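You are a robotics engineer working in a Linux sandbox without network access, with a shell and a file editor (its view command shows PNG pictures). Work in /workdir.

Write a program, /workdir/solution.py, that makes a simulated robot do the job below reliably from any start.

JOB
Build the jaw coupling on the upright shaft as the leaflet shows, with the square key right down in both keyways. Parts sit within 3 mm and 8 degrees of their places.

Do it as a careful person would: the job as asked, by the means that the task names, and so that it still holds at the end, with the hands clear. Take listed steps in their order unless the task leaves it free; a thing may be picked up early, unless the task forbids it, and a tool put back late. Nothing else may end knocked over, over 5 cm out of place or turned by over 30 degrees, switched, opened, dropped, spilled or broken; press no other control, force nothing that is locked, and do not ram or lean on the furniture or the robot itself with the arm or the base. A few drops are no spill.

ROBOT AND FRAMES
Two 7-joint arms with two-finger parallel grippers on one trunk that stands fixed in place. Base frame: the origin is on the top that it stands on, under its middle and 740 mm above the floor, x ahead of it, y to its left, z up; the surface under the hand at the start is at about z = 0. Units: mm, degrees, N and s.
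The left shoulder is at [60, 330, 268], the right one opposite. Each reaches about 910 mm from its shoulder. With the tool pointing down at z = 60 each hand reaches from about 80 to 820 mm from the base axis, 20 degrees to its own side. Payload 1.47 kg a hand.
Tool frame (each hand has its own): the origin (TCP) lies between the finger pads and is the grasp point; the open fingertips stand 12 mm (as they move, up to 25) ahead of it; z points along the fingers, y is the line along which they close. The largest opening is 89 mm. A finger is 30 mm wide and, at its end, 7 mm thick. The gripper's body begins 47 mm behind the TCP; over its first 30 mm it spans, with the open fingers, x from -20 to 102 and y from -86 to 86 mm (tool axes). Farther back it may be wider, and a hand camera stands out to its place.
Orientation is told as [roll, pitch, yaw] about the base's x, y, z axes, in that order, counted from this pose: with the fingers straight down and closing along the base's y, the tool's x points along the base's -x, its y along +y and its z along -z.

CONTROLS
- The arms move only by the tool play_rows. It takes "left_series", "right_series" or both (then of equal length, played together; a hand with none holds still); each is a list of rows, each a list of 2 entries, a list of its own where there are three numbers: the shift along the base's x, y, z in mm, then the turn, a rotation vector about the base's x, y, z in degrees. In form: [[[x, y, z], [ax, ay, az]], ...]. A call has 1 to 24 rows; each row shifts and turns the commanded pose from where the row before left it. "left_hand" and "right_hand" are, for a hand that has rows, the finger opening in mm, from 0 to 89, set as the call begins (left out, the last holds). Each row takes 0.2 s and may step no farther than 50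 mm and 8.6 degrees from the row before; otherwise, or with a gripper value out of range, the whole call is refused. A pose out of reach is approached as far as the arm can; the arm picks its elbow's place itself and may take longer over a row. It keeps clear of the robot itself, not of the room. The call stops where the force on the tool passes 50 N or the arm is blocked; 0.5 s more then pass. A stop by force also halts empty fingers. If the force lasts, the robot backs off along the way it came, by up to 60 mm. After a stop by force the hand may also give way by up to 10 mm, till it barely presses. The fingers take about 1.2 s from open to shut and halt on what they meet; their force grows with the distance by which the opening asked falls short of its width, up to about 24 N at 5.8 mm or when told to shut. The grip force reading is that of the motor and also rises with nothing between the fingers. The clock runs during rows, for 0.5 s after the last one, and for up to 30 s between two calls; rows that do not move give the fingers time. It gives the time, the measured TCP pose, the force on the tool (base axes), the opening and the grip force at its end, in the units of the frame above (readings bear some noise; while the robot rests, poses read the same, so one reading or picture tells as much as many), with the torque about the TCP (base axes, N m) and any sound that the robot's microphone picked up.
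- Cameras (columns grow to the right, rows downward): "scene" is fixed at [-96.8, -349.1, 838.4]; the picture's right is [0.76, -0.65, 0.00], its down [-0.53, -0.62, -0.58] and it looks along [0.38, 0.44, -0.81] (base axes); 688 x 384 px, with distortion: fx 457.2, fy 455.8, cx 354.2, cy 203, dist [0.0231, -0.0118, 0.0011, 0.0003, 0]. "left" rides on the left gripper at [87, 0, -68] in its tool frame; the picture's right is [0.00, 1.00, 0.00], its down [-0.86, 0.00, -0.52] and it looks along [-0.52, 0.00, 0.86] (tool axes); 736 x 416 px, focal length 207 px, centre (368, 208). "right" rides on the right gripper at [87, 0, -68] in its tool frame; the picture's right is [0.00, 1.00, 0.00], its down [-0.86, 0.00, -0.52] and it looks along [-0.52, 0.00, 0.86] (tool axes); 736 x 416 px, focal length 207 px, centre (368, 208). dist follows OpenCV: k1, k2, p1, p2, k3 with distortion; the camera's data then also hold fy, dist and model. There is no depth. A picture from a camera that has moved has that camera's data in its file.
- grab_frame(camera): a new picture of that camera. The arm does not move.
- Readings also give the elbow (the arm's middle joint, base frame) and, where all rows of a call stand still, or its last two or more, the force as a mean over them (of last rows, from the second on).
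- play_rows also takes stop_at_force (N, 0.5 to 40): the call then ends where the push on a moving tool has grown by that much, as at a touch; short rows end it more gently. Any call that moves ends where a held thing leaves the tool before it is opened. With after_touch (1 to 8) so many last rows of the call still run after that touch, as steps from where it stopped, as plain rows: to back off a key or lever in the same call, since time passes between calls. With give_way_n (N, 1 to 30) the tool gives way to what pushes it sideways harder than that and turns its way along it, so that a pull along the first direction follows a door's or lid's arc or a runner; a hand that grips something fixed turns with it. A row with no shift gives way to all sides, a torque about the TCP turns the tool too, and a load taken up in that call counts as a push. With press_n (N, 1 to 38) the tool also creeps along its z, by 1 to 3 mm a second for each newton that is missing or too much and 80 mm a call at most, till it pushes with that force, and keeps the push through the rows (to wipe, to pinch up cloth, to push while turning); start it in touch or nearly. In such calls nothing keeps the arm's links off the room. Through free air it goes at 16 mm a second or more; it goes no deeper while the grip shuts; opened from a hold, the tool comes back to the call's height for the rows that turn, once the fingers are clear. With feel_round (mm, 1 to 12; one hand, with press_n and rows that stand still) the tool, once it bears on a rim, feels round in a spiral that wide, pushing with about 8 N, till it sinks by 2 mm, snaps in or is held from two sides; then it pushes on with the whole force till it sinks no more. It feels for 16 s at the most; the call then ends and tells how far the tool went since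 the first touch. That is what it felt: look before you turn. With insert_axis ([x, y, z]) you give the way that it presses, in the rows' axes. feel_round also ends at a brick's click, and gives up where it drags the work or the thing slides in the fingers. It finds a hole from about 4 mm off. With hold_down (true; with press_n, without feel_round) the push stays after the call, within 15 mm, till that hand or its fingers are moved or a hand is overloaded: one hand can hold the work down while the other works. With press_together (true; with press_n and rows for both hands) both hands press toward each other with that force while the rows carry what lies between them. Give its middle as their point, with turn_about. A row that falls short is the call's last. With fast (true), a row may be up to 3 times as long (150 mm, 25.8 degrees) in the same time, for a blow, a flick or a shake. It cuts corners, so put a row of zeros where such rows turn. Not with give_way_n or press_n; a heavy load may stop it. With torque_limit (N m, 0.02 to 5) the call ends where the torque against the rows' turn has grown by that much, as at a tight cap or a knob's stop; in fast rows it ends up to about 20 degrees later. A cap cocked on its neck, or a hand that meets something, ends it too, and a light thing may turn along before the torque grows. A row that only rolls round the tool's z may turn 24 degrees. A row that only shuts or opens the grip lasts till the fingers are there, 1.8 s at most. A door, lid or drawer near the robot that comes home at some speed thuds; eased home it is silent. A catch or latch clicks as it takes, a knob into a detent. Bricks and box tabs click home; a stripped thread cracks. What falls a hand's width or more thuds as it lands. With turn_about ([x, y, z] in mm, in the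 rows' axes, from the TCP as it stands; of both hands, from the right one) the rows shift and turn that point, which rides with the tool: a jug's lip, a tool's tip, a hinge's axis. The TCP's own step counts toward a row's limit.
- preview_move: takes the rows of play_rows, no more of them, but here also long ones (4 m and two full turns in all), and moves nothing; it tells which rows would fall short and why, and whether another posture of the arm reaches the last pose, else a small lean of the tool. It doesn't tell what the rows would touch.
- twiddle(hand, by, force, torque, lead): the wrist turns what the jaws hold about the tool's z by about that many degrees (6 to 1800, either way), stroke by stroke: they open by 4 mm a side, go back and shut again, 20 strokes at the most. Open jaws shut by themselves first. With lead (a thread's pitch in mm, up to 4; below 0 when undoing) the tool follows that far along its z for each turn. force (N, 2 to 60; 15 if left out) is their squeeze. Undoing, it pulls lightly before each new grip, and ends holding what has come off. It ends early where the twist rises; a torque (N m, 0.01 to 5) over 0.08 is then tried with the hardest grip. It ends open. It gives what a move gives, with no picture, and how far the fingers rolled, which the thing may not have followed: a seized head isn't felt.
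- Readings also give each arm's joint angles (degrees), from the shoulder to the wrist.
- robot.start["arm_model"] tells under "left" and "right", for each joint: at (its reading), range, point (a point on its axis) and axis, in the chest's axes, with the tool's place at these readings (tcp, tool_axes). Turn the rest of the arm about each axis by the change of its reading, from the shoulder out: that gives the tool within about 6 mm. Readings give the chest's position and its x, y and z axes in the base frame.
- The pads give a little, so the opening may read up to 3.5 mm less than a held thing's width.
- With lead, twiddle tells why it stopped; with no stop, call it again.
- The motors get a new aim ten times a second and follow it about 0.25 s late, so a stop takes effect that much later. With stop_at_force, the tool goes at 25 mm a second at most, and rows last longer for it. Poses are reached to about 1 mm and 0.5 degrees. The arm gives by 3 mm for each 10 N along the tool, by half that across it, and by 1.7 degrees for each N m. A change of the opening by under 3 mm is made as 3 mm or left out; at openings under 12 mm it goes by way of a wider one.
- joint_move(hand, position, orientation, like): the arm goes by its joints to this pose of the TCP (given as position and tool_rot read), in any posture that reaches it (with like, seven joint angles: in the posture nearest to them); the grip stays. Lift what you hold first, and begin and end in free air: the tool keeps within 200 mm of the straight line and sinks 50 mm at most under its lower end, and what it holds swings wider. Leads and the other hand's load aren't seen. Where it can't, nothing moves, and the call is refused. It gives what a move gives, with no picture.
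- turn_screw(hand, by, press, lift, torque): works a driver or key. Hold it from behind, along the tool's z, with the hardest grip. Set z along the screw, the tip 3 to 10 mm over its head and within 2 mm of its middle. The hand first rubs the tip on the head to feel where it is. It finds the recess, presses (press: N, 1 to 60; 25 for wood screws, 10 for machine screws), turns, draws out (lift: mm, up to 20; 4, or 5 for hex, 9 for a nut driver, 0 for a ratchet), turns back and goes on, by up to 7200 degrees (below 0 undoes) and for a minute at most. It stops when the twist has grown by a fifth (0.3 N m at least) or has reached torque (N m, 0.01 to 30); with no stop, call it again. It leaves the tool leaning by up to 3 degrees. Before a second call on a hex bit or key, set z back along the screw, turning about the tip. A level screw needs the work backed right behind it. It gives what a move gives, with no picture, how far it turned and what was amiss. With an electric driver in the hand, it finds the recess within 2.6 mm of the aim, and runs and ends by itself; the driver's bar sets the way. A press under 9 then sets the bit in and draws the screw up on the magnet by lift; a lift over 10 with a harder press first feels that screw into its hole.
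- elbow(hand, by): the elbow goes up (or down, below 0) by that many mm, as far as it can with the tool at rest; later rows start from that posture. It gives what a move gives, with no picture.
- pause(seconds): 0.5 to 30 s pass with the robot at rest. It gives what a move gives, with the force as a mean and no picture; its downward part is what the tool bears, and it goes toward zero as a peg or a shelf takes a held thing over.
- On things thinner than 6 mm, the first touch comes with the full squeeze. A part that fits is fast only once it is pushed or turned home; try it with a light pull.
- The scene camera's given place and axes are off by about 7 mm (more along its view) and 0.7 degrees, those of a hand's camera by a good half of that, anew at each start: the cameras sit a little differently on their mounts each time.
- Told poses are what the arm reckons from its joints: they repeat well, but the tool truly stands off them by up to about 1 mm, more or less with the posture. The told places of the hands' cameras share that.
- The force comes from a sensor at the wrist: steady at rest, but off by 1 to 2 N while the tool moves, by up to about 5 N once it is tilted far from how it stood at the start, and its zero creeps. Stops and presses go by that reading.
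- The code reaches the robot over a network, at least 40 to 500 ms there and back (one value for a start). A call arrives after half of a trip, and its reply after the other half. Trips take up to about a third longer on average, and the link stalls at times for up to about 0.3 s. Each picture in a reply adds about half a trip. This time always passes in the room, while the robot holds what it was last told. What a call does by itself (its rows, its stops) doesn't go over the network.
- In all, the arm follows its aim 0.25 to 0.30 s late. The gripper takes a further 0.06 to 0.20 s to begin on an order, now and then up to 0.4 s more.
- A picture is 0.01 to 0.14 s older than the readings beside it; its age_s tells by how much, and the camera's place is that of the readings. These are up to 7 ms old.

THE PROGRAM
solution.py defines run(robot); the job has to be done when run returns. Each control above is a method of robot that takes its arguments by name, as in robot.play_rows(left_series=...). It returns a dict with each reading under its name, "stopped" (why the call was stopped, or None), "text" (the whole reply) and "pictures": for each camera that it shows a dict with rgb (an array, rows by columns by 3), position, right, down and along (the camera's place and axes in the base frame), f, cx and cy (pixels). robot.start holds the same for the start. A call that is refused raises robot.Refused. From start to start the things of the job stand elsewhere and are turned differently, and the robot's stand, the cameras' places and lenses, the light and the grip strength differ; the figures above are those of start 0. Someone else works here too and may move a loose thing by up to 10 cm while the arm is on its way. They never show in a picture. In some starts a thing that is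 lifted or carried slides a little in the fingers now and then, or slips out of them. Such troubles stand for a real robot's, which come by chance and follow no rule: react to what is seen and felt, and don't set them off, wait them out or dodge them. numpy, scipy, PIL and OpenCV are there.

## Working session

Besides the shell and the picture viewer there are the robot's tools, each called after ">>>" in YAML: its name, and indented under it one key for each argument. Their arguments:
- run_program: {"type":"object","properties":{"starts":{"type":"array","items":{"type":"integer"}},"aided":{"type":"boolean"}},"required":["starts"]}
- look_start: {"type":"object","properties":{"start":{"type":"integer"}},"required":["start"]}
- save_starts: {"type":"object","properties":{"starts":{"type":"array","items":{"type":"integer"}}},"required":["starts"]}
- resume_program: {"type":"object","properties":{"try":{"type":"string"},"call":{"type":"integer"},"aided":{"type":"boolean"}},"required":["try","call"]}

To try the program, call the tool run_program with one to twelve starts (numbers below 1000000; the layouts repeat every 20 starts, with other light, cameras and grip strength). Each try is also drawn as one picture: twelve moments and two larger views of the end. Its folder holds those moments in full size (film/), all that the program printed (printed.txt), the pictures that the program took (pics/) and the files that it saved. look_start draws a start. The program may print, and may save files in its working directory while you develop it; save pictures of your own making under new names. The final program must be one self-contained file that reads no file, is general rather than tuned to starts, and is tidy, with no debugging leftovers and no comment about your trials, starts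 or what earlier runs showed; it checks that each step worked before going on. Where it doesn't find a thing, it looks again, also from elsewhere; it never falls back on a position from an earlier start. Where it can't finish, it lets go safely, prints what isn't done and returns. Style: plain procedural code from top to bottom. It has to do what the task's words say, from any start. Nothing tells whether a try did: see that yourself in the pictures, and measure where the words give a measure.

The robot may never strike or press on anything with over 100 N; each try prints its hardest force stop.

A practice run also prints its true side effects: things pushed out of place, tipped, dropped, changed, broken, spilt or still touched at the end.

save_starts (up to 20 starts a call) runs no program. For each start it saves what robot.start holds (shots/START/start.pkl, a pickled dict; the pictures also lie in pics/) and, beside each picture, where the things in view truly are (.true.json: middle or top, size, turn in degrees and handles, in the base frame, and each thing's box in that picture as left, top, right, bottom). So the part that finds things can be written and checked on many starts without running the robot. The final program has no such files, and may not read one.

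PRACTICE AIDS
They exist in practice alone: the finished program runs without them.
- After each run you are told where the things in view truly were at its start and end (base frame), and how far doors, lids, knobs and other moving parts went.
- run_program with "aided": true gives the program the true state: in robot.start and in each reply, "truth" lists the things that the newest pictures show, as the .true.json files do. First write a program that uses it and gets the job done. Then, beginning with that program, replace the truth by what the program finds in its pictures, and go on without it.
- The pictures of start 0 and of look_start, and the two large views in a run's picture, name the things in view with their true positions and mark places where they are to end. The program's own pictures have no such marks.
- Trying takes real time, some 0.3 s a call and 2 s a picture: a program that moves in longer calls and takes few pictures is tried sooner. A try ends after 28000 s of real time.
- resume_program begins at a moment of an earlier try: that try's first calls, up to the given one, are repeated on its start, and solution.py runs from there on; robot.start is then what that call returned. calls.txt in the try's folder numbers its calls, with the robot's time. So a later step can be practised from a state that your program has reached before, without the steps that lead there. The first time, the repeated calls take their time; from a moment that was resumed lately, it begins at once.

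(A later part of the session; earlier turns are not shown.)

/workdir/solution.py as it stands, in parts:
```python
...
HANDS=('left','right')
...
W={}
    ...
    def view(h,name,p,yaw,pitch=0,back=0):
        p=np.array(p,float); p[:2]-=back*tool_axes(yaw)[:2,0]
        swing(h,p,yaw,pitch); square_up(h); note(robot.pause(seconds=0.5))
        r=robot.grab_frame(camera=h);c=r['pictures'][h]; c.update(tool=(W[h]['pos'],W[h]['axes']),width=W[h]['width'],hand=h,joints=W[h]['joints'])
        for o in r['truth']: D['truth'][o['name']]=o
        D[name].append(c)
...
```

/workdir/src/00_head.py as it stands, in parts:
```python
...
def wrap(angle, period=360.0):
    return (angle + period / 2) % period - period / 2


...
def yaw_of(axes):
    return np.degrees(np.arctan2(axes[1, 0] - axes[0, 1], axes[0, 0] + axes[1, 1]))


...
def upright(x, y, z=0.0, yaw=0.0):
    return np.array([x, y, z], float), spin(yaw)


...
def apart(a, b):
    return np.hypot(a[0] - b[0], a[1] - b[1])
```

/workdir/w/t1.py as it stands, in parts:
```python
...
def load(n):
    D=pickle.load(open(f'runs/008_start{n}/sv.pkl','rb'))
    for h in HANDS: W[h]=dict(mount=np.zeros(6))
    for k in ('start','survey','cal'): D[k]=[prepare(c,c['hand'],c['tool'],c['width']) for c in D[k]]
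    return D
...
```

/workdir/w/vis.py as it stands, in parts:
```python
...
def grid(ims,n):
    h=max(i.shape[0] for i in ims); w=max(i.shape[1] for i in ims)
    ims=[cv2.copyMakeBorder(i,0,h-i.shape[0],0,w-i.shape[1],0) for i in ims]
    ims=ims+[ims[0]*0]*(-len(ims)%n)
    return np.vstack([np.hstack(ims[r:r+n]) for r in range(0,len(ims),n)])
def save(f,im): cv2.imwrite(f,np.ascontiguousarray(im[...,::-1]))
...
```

View /workdir/w/a.png

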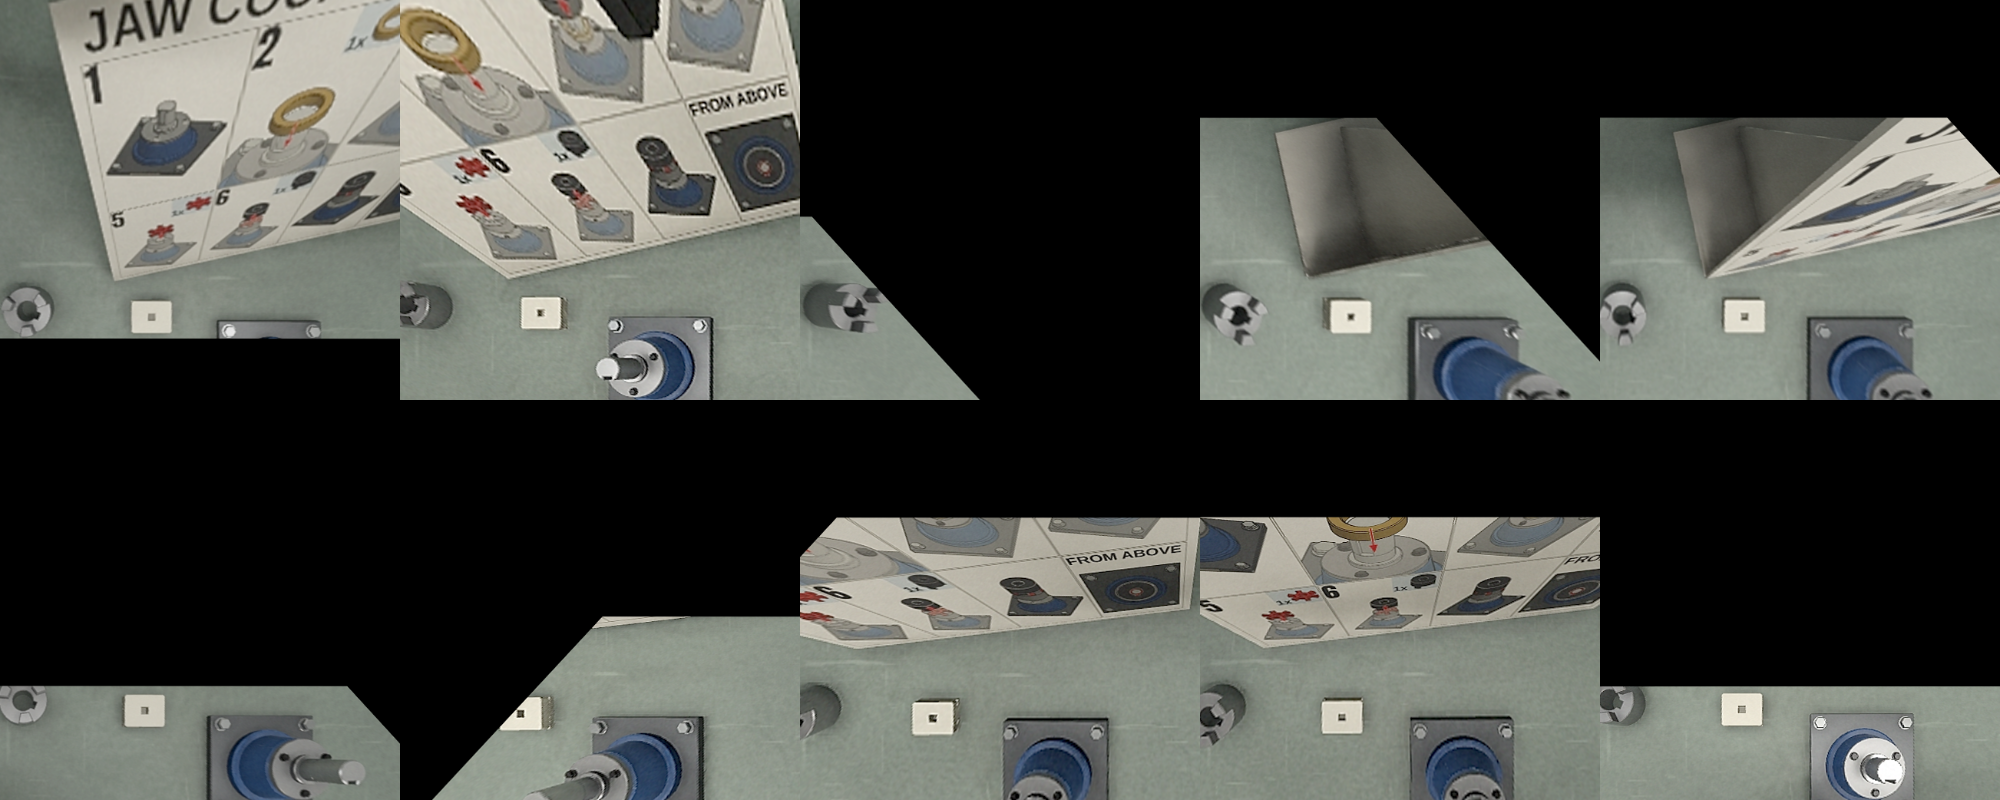

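```bash
cd /workdir && grep -rh -i -A3 "preview\|would" runs/00[3567]_start0/printed.txt runs/008_start47/printed.txt | cut -c1-700 | head -30; cat > src/30_map.py <<'E'
# ---------------------------------------------------------------- the table

SIZE = {'spacer': (19, 10), 'grey hub': (29, 38), 'key': (6, 25), 'lying key': (13, 8), 'spider': (28, 13),
        'black hub': (29, 38)}  # radius and height
SYMMETRY = {'spacer': 5, 'grey hub': 360, 'key': 90, 'lying key': 180, 'spider': 60, 'black hub': 360}


def disc(image, radius):
    cells = np.arange(-int(radius / CELL), int(radius / CELL) + 1) * CELL
    kernel = (np.hypot(*np.meshgrid(cells, cells)) <= radius).astype(np.float32)
    return cv2.filter2D(image.astype(np.float32), -1, kernel / kernel.sum())


def within(centre, radius):
    return np.linalg.norm(grid(0)[..., :2] - centre[:2], axis=2) <= radius


def peaks(image, least, spacing, most=3):
    """The places of the highest values of a table image."""
    image, found = image.copy(), []
    while len(found) < most and image.max() > least:
        found.append(grid(0)[np.unravel_index(image.argmax(), image.shape)])
        image[within(found[-1], spacing)] = 0
    return found


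def showing(pics, point, most):
    """The nearest pictures in which a point is in view."""
    useful = [pic for pic in pics if in_view(pic, point + UP * 10)]
    return sorted(useful, key=lambda pic: np.linalg.norm(pic['position'] - point))[:most]


def match(name, pics, point, reach):
    """Looks for a part that stands within reach of a point, turned any way: its match and its pose."""
    period = SYMMETRY[name]
    rough = scan(name, pics, upright(*point), reach, np.arange(0, min(period, 120), 15.0), 1.5)[1]
    pose = scan(name, pics, rough, 1.2, np.arange(0, period, 5.0))[1]
    pose = fit(name, pics, pose)
    return scan(name, pics, pose)[0], pose


def find_base(pics):
    blue = disc(level(pics, 25)[..., 3], 45)
    tries = [scan('round base', pics, upright(*point), 32, blur=2.0) for point in peaks(blue, 0.15, 80)]
    score, pose = max(tries, key=lambda t: t[0], default=(0, None))
    return pose if score > 0.15 else None


def read_table(pics, wanted):
    """Maps how high things stand on the table and where the wanted parts are."""
    low, middle, high = (level(pics, z) for z in (4, 19, 36))
    on_plate = (np.abs((grid(0) - W['base'][0]) @ W['base'][1])[..., :2] < 68).all(2)
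    robot = within(np.zeros(2), 65) | np.any([within(W[hand]['shoulder'], 72) for hand in HANDS], 0)
    taken = (low[..., 0] > 0.8) & ~on_plate & ~robot
    count, labels, stats, _ = cv2.connectedComponentsWithStats((disc(taken, 10) > 0.95).astype(np.uint8))
    large = disc(np.isin(labels, [k for k in range(1, count) if stats[k, 2:4].max() * CELL > 130]), 11) > 0.01
    loose = ~on_plate & ~robot & ~large
    filled = middle[..., 0] ** 3 * loose
    slim = np.minimum(low[..., 0], middle[..., 0]) ** 3 * loose
    flat = low[..., 0] ** 3 * loose
    hub = disc(filled, 27) - 0.5 * disc(filled, 45)
    hints = {'spacer': peaks(disc(low[..., 2] * loose, 19), 0.15, 30),
             'spider': peaks(disc(low[..., 1] * loose, 26), 0.2, 40),
             'grey hub': peaks(hub, 0.3, 45, 4), 'black hub': peaks(hub, 0.3, 45, 4),
             'key': peaks(disc(slim, 3) - disc(slim, 12), 0.15, 10, 40),
             'lying key': peaks(disc(flat, 3) - disc(flat, 12), 0.15, 14, 40)}
    parts = {}
    for name in sorted(wanted, key=lambda name: -SIZE[name][0] if 'key' in name else -99):
        points = [point for point in hints[name] if all(
            apart(point, pose[0]) > SIZE[other][0] + 4 for other, (_, pose) in parts.items() if 'key' not in other)]
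        tries = [match(name, showing(pics, point, 4), point, 5) for point in points[:6] if showing(pics, point, 4)]
        W.setdefault('log', {})[name] = sorted([(round(float(s), 2), p[0][:2].round(), round(yaw_of(p[1]))) for s, p in tries], key=lambda t: -t[0])
        score, pose = max(tries, key=lambda t: t[0], default=(0, None))
        if score > 0.2:
            parts[name] = (score, pose)
    return parts


E
cat > w/t3.py <<'E'
exec(open('w/t1.py').read().split("if __name__")[0]); exec(open('src/30_map.py').read())
M=pickle.load(open('w/mounts.pkl','rb'))
TN={'spacer':'brass spacer','grey hub':'grey jaw hub','key':'square key','lying key':'square key','spider':'red spider','black hub':'black jaw hub'}
for n in map(int,sys.argv[1:]):
    D=load(n)
    for h in HANDS: W[h]['mount']=M[n,h][0]; W[h]['shoulder']=np.array([60,330 if h=='left' else -330,268.])
    W['base']=M[n,'right'][1]
    pics=[D['survey'][i] for i in (1,2,3,5,6,7)]+D['start'];t=time.time()
    P=read_table(pics,list(SIZE))
    print(n,round(time.time()-t,1))
    for k,v in W['log'].items():
        T=D['truth'][TN[k]]
        print('   ',k,T['centre'][:2],wrap(T['yaw']-90),[(s,int(apart(p,T['centre'])),int(wrap(y-T['yaw']+90,SYMMETRY[k]))) for s,p,y in v[:4]])
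E
python3 w/t3.py 41 43 45 47 48 51 54 55 56 57
```

```text
left hand would fall short: row 1 (row 1: the arm would meet the robot's body; short by 37.0 mm and 0.0 degrees; no clear posture reaches the last pose from here)
--
left (180, -374) 714 ['[8] row 7, 8 (row 7: the arm would meet the other arm; short by 85.0 mm and 23.0 degrees; no clear', '[8] row 7, 8 (row 7: the arm would meet the other arm; short by 85.0 mm and 11.0 degrees; no clear', '[8] row 6, 7, 8 (row 6: the arm would meet the other arm; short by 20.0 mm and 0.0 degrees; no cle']
left (135, -192) 527 ['[8] row 6, 7, 8 (row 6: the arm would meet the other arm; short by 35.0 mm and 15.0 degrees; no cl', '[6] row 5, 6 (row 5: the arm would meet the other arm; short by 43.0 mm and 8.0 degrees; no clear ', '[6] row 5, 6 (row 5: the arm would meet the other arm; short by 45.0 mm and 1.0 degrees; no clear ']
left (79, -201) 531 ['[9] row 6, 7, 8, 9 (row 6: the arm would meet the other arm; short by 27.0 mm and 11.0 degrees; no', '[6] row 5, 6 (row 5: the arm would meet the other arm; short by 93.0 mm and 18.0 degrees; no clear', '[6] row 4, 5, 6 (row 4: the arm would meet the other arm; short by 10.0 mm and 0.0 degrees; no cle']
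left (98, -42) 373 ['ok', 'ok', 'ok']
left (110, -4) 337 ["[8] row 8 (row 8: the arm would meet the robot's body; short by 47.0 mm and 0.0 degrees; no clear ", "[5] row 5 (row 5: the arm would meet the robot's body; short by 26.0 mm and 0.0 degrees; no clear ", 'ok']
left (127, -26) 362 ['ok', 'ok', 'ok']
left (153, -85) 425 ['ok', 'ok', 'ok']
left (183, 270) 136 ["[6] row 5, 6 (row 5: the arm would meet the robot's body; short by 16.0 mm and 8.0 degrees; no cle", '[4] row 4 (row 4: joint 2, 4 at its end (1 is at the shoulder); short by 76.0 mm and 0.0 degrees; ', "[4] row 3, 4 (row 3: the arm would meet the robot's body; short by 23.0 mm and 6.0 degrees; no cle"]
left (228, 248) 186 ['ok', 'ok', 'ok']
left (214, -291) 639 ['[8] row 6, 7, 8 (row 6: the arm would meet the other arm; short by 26.0 mm and 9.0 degrees; no cle', '[6] row 5, 6 (row 5: the arm would meet the other arm; short by 81.0 mm and 13.0 degrees; no clear', '[6] row 5, 6 (row 5: the arm would meet the other arm; short by 44.0 mm and 1.0 degrees; no clear ']
left (266, -403) 761 
left (256, -490) 843 
left (238, -200) 559 ['[8] row 7, 8 (row 7: the arm would meet the other arm; short by 33.0 mm and 15.0 degrees; another ', 'ok', 'ok']
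left (145, 88) 256 ['ok', 'ok', 'ok']
left (216, -286) 635 ['[8] row 6, 7, 8 (row 6: the arm would meet the other arm; short by 25.0 mm and 9.0 degrees; no cle', '[6] row 5, 6 (row 5: the arm would meet the other arm; short by 77.0 mm and 13.0 degrees; no clear', '[6] row 5, 6 (row 5: the arm would meet the other arm; short by 40.0 mm and 1.0 degrees; no clear ']
left (211, -257) 606 ['[8] row 6, 7, 8 (row 6: the arm would meet the other arm; short by 27.0 mm and 10.0 degrees; no cl', '[6] row 5, 6 (row 5: the arm would meet the other arm; short by 65.0 mm and 12.0 degrees; no clear', '[6] row 5, 6 (row 5: the arm would meet the other arm; short by 36.0 mm and 1.0 degrees; no clear ']
right [ 49.9 -24.2  -7.9 131.7  -3.5  72.3  43.7]
right (180, -374) 127 ["[6] row 5, 6 (row 5: the arm would meet the robot's body; short by 29.0 mm and 11.0 degrees; no cl", "[6] row 6 (row 6: the arm would meet the robot's body; short by 118.0 mm and 0.0 degrees; no clear", "[6] row 5, 6 (row 5: the arm would meet the robot's body; short by 38.0 mm and 9.0 degrees; no cle"]
right (135, -192) 157 ["[4] row 4 (row 4: the arm would meet the robot's body; short by 95.0 mm and 0.0 degrees; no clear ", '[4] row 4 (row 4: joint 2, 4 at its end (1 is at the shoulder); short by 44.0 mm and 0.0 degrees; ', '[8] row 8 (row 8: joint 2, 4 at its end (1 is at the shoulder); short by 44.0 mm and 0.0 degrees; ']
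right (79, -201) 130 ["[5] row 4, 5 (row 4: the arm would meet the robot's body; short by 26.0 mm and 1.0 degrees; no cle", '[5] row 5 (row 5: joint 2, 4 at its end (1 is at the shoulder); short by 83.0 mm and 0.0 degrees; ', "[8] row 7, 8 (row 7: the arm would meet the robot's body; short by 28.0 mm and 18.0 degrees; no cl"]
right (98, -42) 290 ['ok', "[5] row 5 (row 5: the arm would meet the robot's body; short by 34.0 mm and 0.0 degrees; no clear ", "[8] row 8 (row 8: the arm would meet the robot's body; short by 61.0 mm and 0.0 degrees; no clear "]
right (110, -4) 329 ['ok', "[5] row 5 (row 5: the arm would meet the robot's body; short by 27.0 mm and 0.0 degrees; no clear ", "[8] row 8 (row 8: the arm would meet the robot's body; short by 59.0 mm and 0.0 degrees; no clear "]
right (127, -26) 311 ['ok', 'ok', 'ok']
right (153, -85) 262 ['ok', 'ok', 'ok']
right (183, 270) 612 ['[6] row 5, 6 (row 5: the arm would meet the other arm; short by 64.0 mm and 1.0 degrees; no clear ', '[6] row 5, 6 (row 5: the arm would meet the other arm; short by 68.0 mm and 11.0 degrees; no clear', '[8] row 6, 7, 8 (row 6: the arm would meet the other arm; short by 49.0 mm and 18.0 degrees; no cl']
right (228, 248) 601 ['[6] row 5, 6 (row 5: the arm would meet the other arm; short by 16.0 mm and 1.0 degrees; another p', '[6] row 5, 6 (row 5: the arm would meet the other arm; short by 25.0 mm and 4.0 degrees; another p', '[8] row 6, 7, 8 (row 6: the arm would meet the other arm; short by 6.0 mm and 2.0 degrees; another']
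right (214, -291) 158 ['[5] row 5 (row 5: joint 2, 4 at its end (1 is at the shoulder); short by 43.0 mm and 0.0 degrees; ', '[4] row 4 (row 4: joint 2, 4 at its end (1 is at the shoulder); short by 43.0 mm and 0.0 degrees; ', '[6] row 6 (row 6: joint 2, 4 at its end (1 is at the shoulder); short by 43.0 mm and 0.0 degrees; ']
right (266, -403) 218 ['ok', 'ok', 'ok']
41 7.9
    spacer [180.0, -374.0] -97.0 [(0.57, 5, 1)]
    grey hub [135.0, -192.0] -169.0 [(0.42, 3, 0), (0.21, 459, -57), (0.19, 236, 59), (0.17, 263, 59)]
    spider [301.0, -395.0] 50.0 [(0.34, 5, 0)]
    black hub [384.0, -582.0] -8.0 [(0.36, 5, -47), (0.19, 484, -13)]
    lying key [235.0, -135.0] -13.0 [(0.33, 132, 8), (0.15, 360, 44), (0.13, 12, -82), (0.1, 561, -44)]
    key [235.0, -135.0] -13.0 [(0.33, 2, -1), (0.13, 556, -43), (0.12, 123, -35), (0.06, 355, -20)]
43 7.1
    spacer [98.0, -42.0] 74.0 [(0.63, 1, 0)]
    grey hub [183.0, 270.0] -21.0 [(0.38, 1, 0), (0.25, 534, 115), (0.16, 361, 87), (0.1, 537, -79)]
    spider [397.0, -21.0] -34.0 [(0.53, 1, 0), (-0.0, 552, 20)]
    black hub [211.0, -257.0] 15.0 [(0.5, 4, 0), (0.16, 842, 93)]
    lying key [393.0, 183.0] -114.0 [(0.41, 582, 58), (0.29, 546, 18), (0.22, 560, 18), (0.16, 834, -8)]
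    key [393.0, 183.0] -114.0 [(0.34, 592, -31), (0.29, 2, -2), (0.15, 813, -9), (0.13, 584, -31)]
45 8.6
    spacer [247.0, 16.0] -86.0 [(0.66, 2, 1)]
    grey hub [434.0, -205.0] -44.0 [(0.42, 2, 0), (0.25, 278, -100), (0.2, 134, -28), (0.18, 263, 3)]
    spider [266.0, -403.0] 81.0 [(0.4, 2, 0)]
    black hub [409.0, -474.0] -145.0 [(0.47, 6, -158), (0.22, 376, 140)]
    lying key [476.0, -46.0] -57.0 [(0.3, 521, -61), (0.3, 337, -73), (0.21, 339, -20), (0.2, 591, 1)]
    key [476.0, -46.0] -57.0 [(0.25, 2, -19), (0.19, 328, 23), (0.15, 593, 31), (0.14, 704, 25)]
47 7.4
    spacer [127.0, -26.0] -92.0 [(0.58, 3, -2), (0.1, 568, 2)]
    grey hub [314.0, 104.0] -113.0 [(0.35, 4, -3), (0.28, 393, -175), (0.14, 594, -99), (0.07, 835, -128)]
    spider [256.0, -490.0] -145.0 [(0.39, 3, 0)]
    black hub [79.0, -201.0] 46.0 [(0.39, 2, 5), (0.07, 730, -153)]
    lying key [153.0, -85.0] -23.0 [(0.23, 582, -68), (0.13, 10, 13), (0.13, 490, 81), (0.07, 497, -23)]
    key [153.0, -85.0] -23.0 [(0.22, 3, 9), (0.13, 474, -9), (0.08, 496, 16), (0.07, 651, 31)]
48 7.0
    spacer [469.0, -68.0] -12.0 [(0.72, 2, -2)]
    grey hub [315.0, 126.0] -60.0 [(0.49, 1, -1), (0.3, 250, -147), (0.18, 290, 66)]
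    spider [368.0, -161.0] 134.0 [(0.48, 0, -1)]
    black hub [250.0, -114.0] 7.0 [(0.58, 2, -2)]
    lying key [500.0, 160.0] 175.0 [(0.39, 748, -85), (0.18, 8, -89)]
    key [500.0, 160.0] 175.0 [(0.29, 757, 37), (0.28, 1, 13)]
51 7.7
    spacer [227.0, 5.0] -56.0 [(0.69, 0, -1)]
    grey hub [228.0, 248.0] -88.0 [(0.44, 3, -2), (0.22, 319, 4), (0.22, 824, -19), (0.17, 475, 174)]
    spider [304.0, -223.0] 32.0 [(0.49, 1, 1)]
    black hub [449.0, 12.0] -37.0 [(0.49, 1, 16), (0.17, 513, 108)]
    lying key [435.0, 130.0] 62.0 [(0.32, 663, 41), (0.18, 828, -1), (0.16, 882, 17), (0.15, 2, 27)]
    key [435.0, 130.0] 62.0 [(0.32, 671, -31), (0.28, 0, 4), (0.22, 872, 17), (0.17, 831, -1)]
54 6.9
    spacer [478.0, -67.0] -86.0 [(0.68, 1, -1)]
    grey hub [410.0, 170.0] -112.0 [(0.49, 1, -1), (0.28, 433, 45), (0.18, 376, 51), (0.11, 426, -86)]
    spider [208.0, -147.0] -7.0 [(0.5, 1, -1)]
    black hub [281.0, -243.0] -89.0 [(0.55, 1, 5), (0.14, 814, -175)]
    lying key [441.0, -4.0] 25.0 [(0.38, 490, -74), (0.18, 2, 70), (0.05, 470, -37)]
    key [441.0, -4.0] 25.0 [(0.4, 488, 29), (0.32, 1, 4), (0.15, 471, 3)]
55 6.8
    spacer [214.0, -291.0] 155.0 [(0.65, 3, 0)]
    grey hub [237.0, -140.0] -88.0 [(0.5, 1, 1), (0.25, 253, -140), (0.16, 656, -9), (0.15, 416, 73)]
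    spider [493.0, -475.0] -82.0 [(0.39, 1, 0)]
    black hub [475.0, -215.0] 115.0 [(0.46, 1, 2), (0.1, 557, 171)]
    lying key [450.0, -141.0] 106.0 [(0.32, 455, 67), (0.16, 11, -18), (0.15, 555, -46), (0.01, 656, 84)]
    key [450.0, -141.0] 106.0 [(0.35, 563, -42), (0.27, 2, -15), (0.22, 470, 41), (0.04, 411, -2)]
56 7.0
    spacer [307.0, -162.0] 152.0 [(0.67, 1, 1)]
    grey hub [493.0, 238.0] -111.0 [(0.36, 2, -1), (0.23, 590, 31), (0.15, 387, -82), (0.03, 258, -71)]
    spider [176.0, 15.0] -100.0 [(0.4, 1, 1)]
    black hub [216.0, -286.0] -41.0 [(0.44, 2, -3), (0.01, 826, -39)]
    lying key [306.0, 176.0] -144.0 [(0.21, 420, 42), (0.19, 816, 77), (0.14, 598, -14), (0.12, 780, 21)]
    key [306.0, 176.0] -144.0 [(0.18, 821, -14), (0.16, 356, 34), (0.12, 779, 21), (0.1, 431, 16)]
57 7.0
    spacer [265.0, 153.0] -82.0 [(0.72, 1, -2)]
    grey hub [145.0, 88.0] -34.0 [(0.46, 1, -1), (0.32, 281, -71), (0.18, 404, -8)]
    spider [449.0, -180.0] -170.0 [(0.5, 0, 0)]
    black hub [321.0, -134.0] -125.0 [(0.6, 1, 0)]
    lying key [254.0, 12.0] 12.0 [(0.42, 1, 0), (0.41, 1, 1), (0.29, 747, 79)]
    key [254.0, 12.0] 12.0 [(0.24, 748, 21), (0.17, 693, -40), (0.13, 599, -44)]
```

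```bash
cd /workdir && python3 - <<'E'
import pickle,numpy as np
np.set_printoptions(precision=0,suppress=True,linewidth=200)
for i in range(20):
    s=pickle.load(open(f'shots/{i}/start.pkl','rb'))
    print(i,*[np.array(s[h+k]) for h in ('left','right') for k in ('_position','_tool_rot')],np.array(s['left_joint angles'])[[2,4,6]],np.array(s['right_joint angles'])[[2,4,6]])
print(list(s))
E
grep -h -B1 -A6 "preview_move" runs/005_start0/solution.py | head -30; head -c 1200 runs/003_start0/printed.txt
```

```text
0 [342. 191. 348.] [ 0.  0. -0.] [ 366. -142.  386.] [ 0.  0. -0.] [ -18.  -10. -143.] [ -23.   -9. -138.]
1 [462. -29. 290.] [0. 0. 0.] [  69. -731.  339.] [-0.  0. -0.] [   8.   -2. -137.] [-4. -1. 92.]
2 [496.  92. 344.] [ 0. -0.  0.] [ 322. -224.  373.] [ 0.  0. -0.] [  16.   -1. -150.] [ -24.  -16. -138.]
3 [351. 172. 362.] [0. 0. 0.] [ 375. -116.  378.] [-0. -0.  0.] [ -23.  -12. -139.] [ -17.   -6. -141.]
4 [367. 135. 351.] [-0.  0. -0.] [ 372. -123.  309.] [0. 0. 0.] [ -24.  -10. -138.] [ -19.   -7. -140.]
5 [386. -61. 292.] [ 0.  0. -0.] [ 357. -393.  380.] [0. 0. 0.] [   2.   -0. -130.] [ 28.  17. 148.]
6 [378. 104. 297.] [0. 0. 0.] [ 338. -198.  360.] [0. 0. 0.] [ -12.   -4. -141.] [ -25.  -15. -138.]
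7 [320. -30. 388.] [0. 0. 0.] [ 380. -528.  389.] [0. 0. 0.] [  10.    1. -127.] [ 23.   8. 141.]
8 [358. 156. 356.] [ 0.  0. -0.] [ 428. -247.  333.] [ 0. -0.  0.] [ -23.  -11. -139.] [ -53.  -35. -134.]
9 [421. 192. 314.] [ 0.  0. -0.] [ 346. -184.  360.] [ 0.  0. -0.] [ -15.   -5. -155.] [ -25.  -14. -138.]
10 [420. 195. 290.] [0. 0. 0.] [ 360. -152.  367.] [0. 0. 0.] [ -16.   -5. -154.] [ -26.  -12. -137.]
11 [437. 319. 284.] [0. 0. 0.] [ 377. -108.  374.] [0. 0. 0.] [ -42.  -19. -161.] [ -18.   -5. -140.]
12 [376. 110. 388.] [0. 0. 0.] [ 343. -188.  355.] [0. 0. 0.] [  -3.   -1. -144.] [ -25.  -14. -138.]
13 [425. 182. 310.] [0. 0. 0.] [ 403. -228.  300.] [ 0. -0.  0.] [ -15.   -4. -154.] [ -46.  -26. -138.]
14 [385.  70. 317.] [0. 0. 0.] [ 409. -215.  292.] [0. 0. 0.] [  -1.   -0. -141.] [ -48.  -26. -138.]
15 [463.  -5. 308.] [0. 0. 0.] [ 404. -500.  336.] [0. 0. 0.] [  16.   -3. -138.] [ 33.  12. 142.]
16 [357. 159. 374.] [ 0.  0. -0.] [ 362. -148.  371.] [ 0.  0. -0.] [ -23.  -10. -139.] [ -21.   -9. -140.]
17 [376. 107. 293.] [0. 0. 0.] [ 366. -140.  382.] [ 0.  0. -0.] [ -13.   -4. -141.] [ -23.   -9. -139.]
18 [379. 101. 359.] [ 0. -0. -0.] [ 334. -205.  381.] [ 0.  0. -0.] [  -2.   -1. -144.] [ -25.  -15. -138.]
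19 [364. 144. 314.] [-0.  0.  0.] [ 417. -200.  315.] [ 0.  0. -0.] [ -24.  -11. -138.] [ -47.  -23. -139.]
['stopped', 'text', 'time_s', 'left_position', 'left_tool_rot', 'left_contact_force', 'left_moment', 'left_width', 'left_gripper_force', 'left_joint angles', 'left_elbow', 'right_position', 'right_tool_rot', 'right_contact_force', 'right_moment', 'right_width', 'right_gripper_force', 'right_joint angles', 'right_elbow', 'chest position', 'chest axes', 'pictures', 'arm_model']
    rows(*[[0,20,0]]*8)
    print(robot.preview_move(left_series=[[[-300,-260,-150],[0,0,0]]])['text'])
right [ 365 -350  386] [0, 0, 0] -> [364.8, -350.5, 385.8] [0.2, 0.1, -0.1] None [52.4, -43.0, -33.8, 118.7, -22.3, 98.3, -157.0] []
left [394.6 100.  136.9] [0, 31, 0] -> [394.6, 99.9, 135.8] [0.1, 30.9, -0.1] None [51.8, 18.1, -27.3, 111.6, 20.1, 82.3, -164.6] []
left [432. 100. 137.] [0, 0, 0] -> [431.7, 99.9, 138.3] [-0.3, 0.2, 0.3] None [58.4, 0.9, -26.8, 131.8, 1.0, 47.4, -148.8] []
left [372. 100. 137.] [0, 0, 0] -> [371.9, 100.4, 136.7] [0.2, -0.3, -0.3] None [59.6, -8.8, -23.0, 142.1, -5.3, 46.0, -139.7] []
left [363.5  85.3 137. ] [0, 0, -60] -> [364.4, 84.5, 136.8] [0.0, 0.2, -59.8] None [116.0, -27.5, -74.6, 139.3, -33.5, 53.9, -175.1] []
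left [346.5  85.3 137. ] [0, 0, -120] -> [354.6, 85.6, 135.8] [-0.1, -0.3, -91.8] None [143.3, -106.2, -64.6, 135.0, -83.7, 118.9, -175.5] []
left [355 100 250] [0, 0, 0] -> [355.1, 99.9, 250.7] [0.1, 0.3, 0.0] None [138.0, -80.1, -56.8, 125.7, -60.9, 109.8, -88.1] []
left [314.6 100.  116.5] [0, -31, 0] -> [314.4, 99.8, 116.5] [-0.1, -30.9, 0.1] None [130.7, -79.9, -70.6, 161.8, -96.9, 98.6, -67.7] []
left [283 237 250] [0, 0, 0] -> [282.8, 237.2, 249.4] [-0.4, -0.3, -0.3] None [112.5, -93.5, -41.8, 145.5, -49.3, 117.8, -93.3] []
left
```

```bash
cd /workdir && cat > src/30_map.py <<'E'
# ---------------------------------------------------------------- the table

SIZE = {'spacer': (19, 10), 'grey hub': (29, 38), 'key': (6, 25), 'lying key': (13, 8), 'spider': (28, 13),
        'black hub': (29, 38)}  # radius and height
SYMMETRY = {'spacer': 5, 'grey hub': 360, 'key': 90, 'lying key': 180, 'spider': 60, 'black hub': 360}


def disc(image, radius):
    cells = np.arange(-int(radius / CELL), int(radius / CELL) + 1) * CELL
    kernel = (np.hypot(*np.meshgrid(cells, cells)) <= radius).astype(np.float32)
    return cv2.filter2D(image.astype(np.float32), -1, kernel / kernel.sum())


def grown(mask, radius):
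    return disc(mask, radius) > 1e-4


def within(centre, radius):
    return np.linalg.norm(grid(0)[..., :2] - centre[:2], axis=2) <= radius


def peaks(image, least, spacing, most=3):
    """The places of the highest values of a table image."""
    image, found = image.copy(), []
    while len(found) < most and image.max() > least:
        found.append(grid(0)[np.unravel_index(image.argmax(), image.shape)])
        image[within(found[-1], spacing)] = 0
    return found


def showing(pics, point, most):
    """The nearest pictures in which a point is in view."""
    useful = [pic for pic in pics if in_view(pic, point + UP * 10)]
    return sorted(useful, key=lambda pic: np.linalg.norm(pic['position'] - point))[:most]


def match(name, pics, point, reach):
    """Looks for a part that stands within reach of a point, turned any way: its match and its pose."""
    period = SYMMETRY[name]
    rough = scan(name, pics, upright(*point), reach, np.arange(0, min(period, 180), 15.0), 1.5)[1]
    pose = scan(name, pics, rough, 1.2, np.arange(0, period, 5.0))[1]
    pose = fit(name, pics, pose)
    return scan(name, pics, pose)[0], pose


def find_base(pics):
    blue = disc(level(pics, 25)[..., 3], 45)
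    tries = [scan('round base', pics, upright(*point), 32, blur=2.0) for point in peaks(blue, 0.15, 80)]
    score, pose = max(tries, key=lambda t: t[0], default=(0, None))
    return pose if score > 0.15 else None


def read_table(pics, wanted):
    """Maps how high things stand on the table, and lists the likely places of the wanted parts."""
    low, middle, high = (level(pics, z) for z in (4, 21, 36))
    plate = (np.abs((grid(0) - W['base'][0]) @ W['base'][1])[..., :2] < 67).all(2)
    robot = within(np.zeros(2), 65) | np.any([within(W[hand]['shoulder'], 72) for hand in HANDS], 0)
    taken = (low[..., 0] > 0.8) & ~plate & ~robot
    count, labels, stats, _ = cv2.connectedComponentsWithStats((disc(taken, 10) > 0.95).astype(np.uint8))
    large = grown(np.isin(labels, [k for k in range(1, count) if stats[k, 2:4].max() * CELL > 130]), 11)
    depth = cv2.distanceTransform(large.astype(np.uint8), cv2.DIST_L2, 5) * CELL
    W['fixed'] = np.max([large * np.minimum(25 + 1.9 * depth, 270), plate * 21.0, within(W['base'][0], 49) * 62.0], 0)
    W['loose'] = np.maximum(grown(taken, 2) * 14.0, grown(taken & (high[..., 0] > 0.85), 8) * 40.0) * ~large

    well_seen = sum(in_view(pic, grid(4)).astype(int) for pic in pics) >= 2
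    field = well_seen & (grid(0)[..., 0] > 30) & ~plate & ~robot & ~grown(large, 6)
    tall, flat = np.minimum(low[..., 0], middle[..., 0]) ** 3 * field, low[..., 0] ** 3 * field
    hubs = peaks(disc(tall, 27) - 0.5 * disc(tall, 45), 0.3, 45, 4)
    hints = {'spacer': peaks(disc(low[..., 2] * field, 19), 0.15, 30), 'grey hub': hubs, 'black hub': hubs,
             'spider': peaks(disc(low[..., 1] * field, 26), 0.2, 40)}
    W['places'] = {}
    for name in hints.keys() & wanted:
        W['places'][name] = rank(pics, [(name, point) for point in hints[name]], 0.25)
        for _, pose in W['places'][name][:1]:
            field &= ~within(pose[0], SIZE[name][0] + 7)
    if 'key' in wanted:
        field &= ~grown(robot | large | ~well_seen, 12)
        tries = [(name, point) for name, image in (('key', tall), ('lying key', flat))
                 for point in peaks((disc(image, 3) - disc(image, 12)) * field, 0.15, 14, 5)]
        W['places']['key'] = rank(pics, tries, 0.08)


def rank(pics, tries, least):
    """The tried (shape, point) pairs as (shape, pose), the best match first."""
    found = [(*match(name, showing(pics, point, 4), point, 5), name) for name, point in tries]
    W.setdefault('log', []).append([(name, round(float(s), 2), p[0][:2].round().tolist()) for s, p, name in sorted(found, key=lambda t: -t[0])])
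    return [(name, pose) for score, pose, name in sorted(found, key=lambda t: -t[0]) if score > least]


E
cat > w/t3.py <<'E'
exec(open('w/t1.py').read().split("if __name__")[0]); exec(open('src/30_map.py').read())
M=pickle.load(open('w/mounts.pkl','rb'))
TN={'spacer':'brass spacer','grey hub':'grey jaw hub','key':'square key','lying key':'square key','spider':'red spider','black hub':'black jaw hub'}
ims=[]
for n in map(int,sys.argv[1:]):
    D=load(n)
    for h in HANDS: W[h]['mount']=M[n,h][0]; W[h]['shoulder']=np.array([60,330 if h=='left' else -330,268.])
    W['base']=M[n,'right'][1];W['log']=[]
    pics=D['survey']+D['start'];t=time.time()
    read_table(pics,set(SIZE))
    print(n,round(time.time()-t,1),{k:int(apart(v[0][1][0],D['truth'][TN[k]]['centre'])) if v else None for k,v in W['places'].items()})
    print('    ',D['truth']['square key']['centre'],W['log'][-1][:5])
    ims.append(cv2.applyColorMap((np.sqrt(np.maximum(W['fixed'],W['loose'])/270)*255).astype(np.uint8)[::-1,::-1],cv2.COLORMAP_TURBO)[...,::-1])
save('w/a.png',mosaic(ims,3))
E
python3 w/t3.py 41 43 45 47 48 51 54 55 56 57
```

```text
41 9.7 {'spacer': 2, 'black hub': 1, 'grey hub': 3, 'spider': 4, 'key': 2}
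     [235.0, -135.0, 13.0] [('key', 0.33, [236.0, -137.0]), ('lying key', 0.33, [369.0, -116.0]), ('lying key', 0.33, [351.0, -71.0]), ('lying key', 0.25, [373.0, -89.0]), ('key', 0.25, [716.0, -686.0])]
43 10.2 {'spacer': 1, 'black hub': 3, 'grey hub': 1, 'spider': 1, 'key': 1}
     [393.0, 183.0, 13.0] [('key', 0.29, [395.0, 182.0]), ('lying key', 0.26, [380.0, 110.0]), ('lying key', 0.21, [363.0, 72.0]), ('lying key', 0.19, [348.0, 73.0]), ('lying key', 0.19, [348.0, 128.0])]
45 10.1 {'spacer': 1, 'black hub': 2, 'grey hub': 2, 'spider': 0, 'key': 116}
     [476.0, -46.0, 13.0] [('lying key', 0.32, [379.0, -111.0]), ('lying key', 0.3, [379.0, -90.0]), ('key', 0.28, [710.0, -706.0]), ('key', 0.25, [478.0, -47.0]), ('lying key', 0.18, [346.0, -129.0])]
47 10.0 {'spacer': 3, 'black hub': 2, 'grey hub': 3, 'spider': 1, 'key': 144}
     [153.0, -85.0, 13.0] [('lying key', 0.23, [297.0, -71.0]), ('key', 0.22, [150.0, -86.0]), ('lying key', 0.21, [181.0, -133.0]), ('key', 0.2, [654.0, -644.0]), ('lying key', 0.19, [309.0, -75.0])]
48 10.5 {'spacer': 1, 'black hub': 1, 'grey hub': 1, 'spider': 0, 'key': 79}
     [500.0, 160.0, 13.0] [('lying key', 0.3, [421.0, 164.0]), ('key', 0.28, [501.0, 160.0]), ('lying key', 0.27, [429.0, 138.0]), ('lying key', 0.23, [397.0, 180.0]), ('lying key', 0.18, [502.0, 168.0])]
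51 10.2 {'spacer': 0, 'black hub': 1, 'grey hub': 1, 'spider': 0, 'key': 134}
     [435.0, 130.0, 13.0] [('lying key', 0.33, [420.0, 264.0]), ('key', 0.28, [436.0, 130.0]), ('lying key', 0.26, [389.0, 239.0]), ('lying key', 0.22, [396.0, 276.0]), ('lying key', 0.22, [397.0, 275.0])]
54 10.3 {'spacer': 0, 'black hub': 1, 'grey hub': 1, 'spider': 1, 'key': 69}
     [441.0, -4.0, 13.0] [('lying key', 0.34, [421.0, 62.0]), ('lying key', 0.33, [421.0, 36.0]), ('key', 0.32, [442.0, -4.0]), ('lying key', 0.26, [396.0, 71.0]), ('lying key', 0.19, [388.0, 37.0])]
55 9.7 {'spacer': 4, 'black hub': 1, 'grey hub': 1, 'spider': 1, 'key': 2}
     [450.0, -141.0, 13.0] [('key', 0.27, [451.0, -143.0]), ('lying key', 0.22, [397.0, -70.0]), ('lying key', 0.21, [414.0, -128.0]), ('lying key', 0.2, [416.0, -72.0]), ('lying key', 0.16, [451.0, -152.0])]
56 10.5 {'spacer': 1, 'black hub': 2, 'grey hub': 2, 'spider': 0, 'key': 54}
     [306.0, 176.0, 13.0] [('lying key', 0.32, [291.0, 123.0]), ('lying key', 0.25, [231.0, -316.0]), ('lying key', 0.21, [306.0, 122.0]), ('lying key', 0.19, [306.0, 168.0]), ('lying key', 0.14, [506.0, 266.0])]
57 10.4 {'spacer': 1, 'black hub': 1, 'grey hub': 1, 'spider': 0, 'key': 1}
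     [254.0, 12.0, 4.0] [('lying key', 0.42, [255.0, 13.0]), ('lying key', 0.41, [255.0, 13.0]), ('lying key', 0.24, [430.0, 164.0]), ('lying key', 0.19, [396.0, 179.0]), ('lying key', 0.19, [397.0, 127.0])]
```

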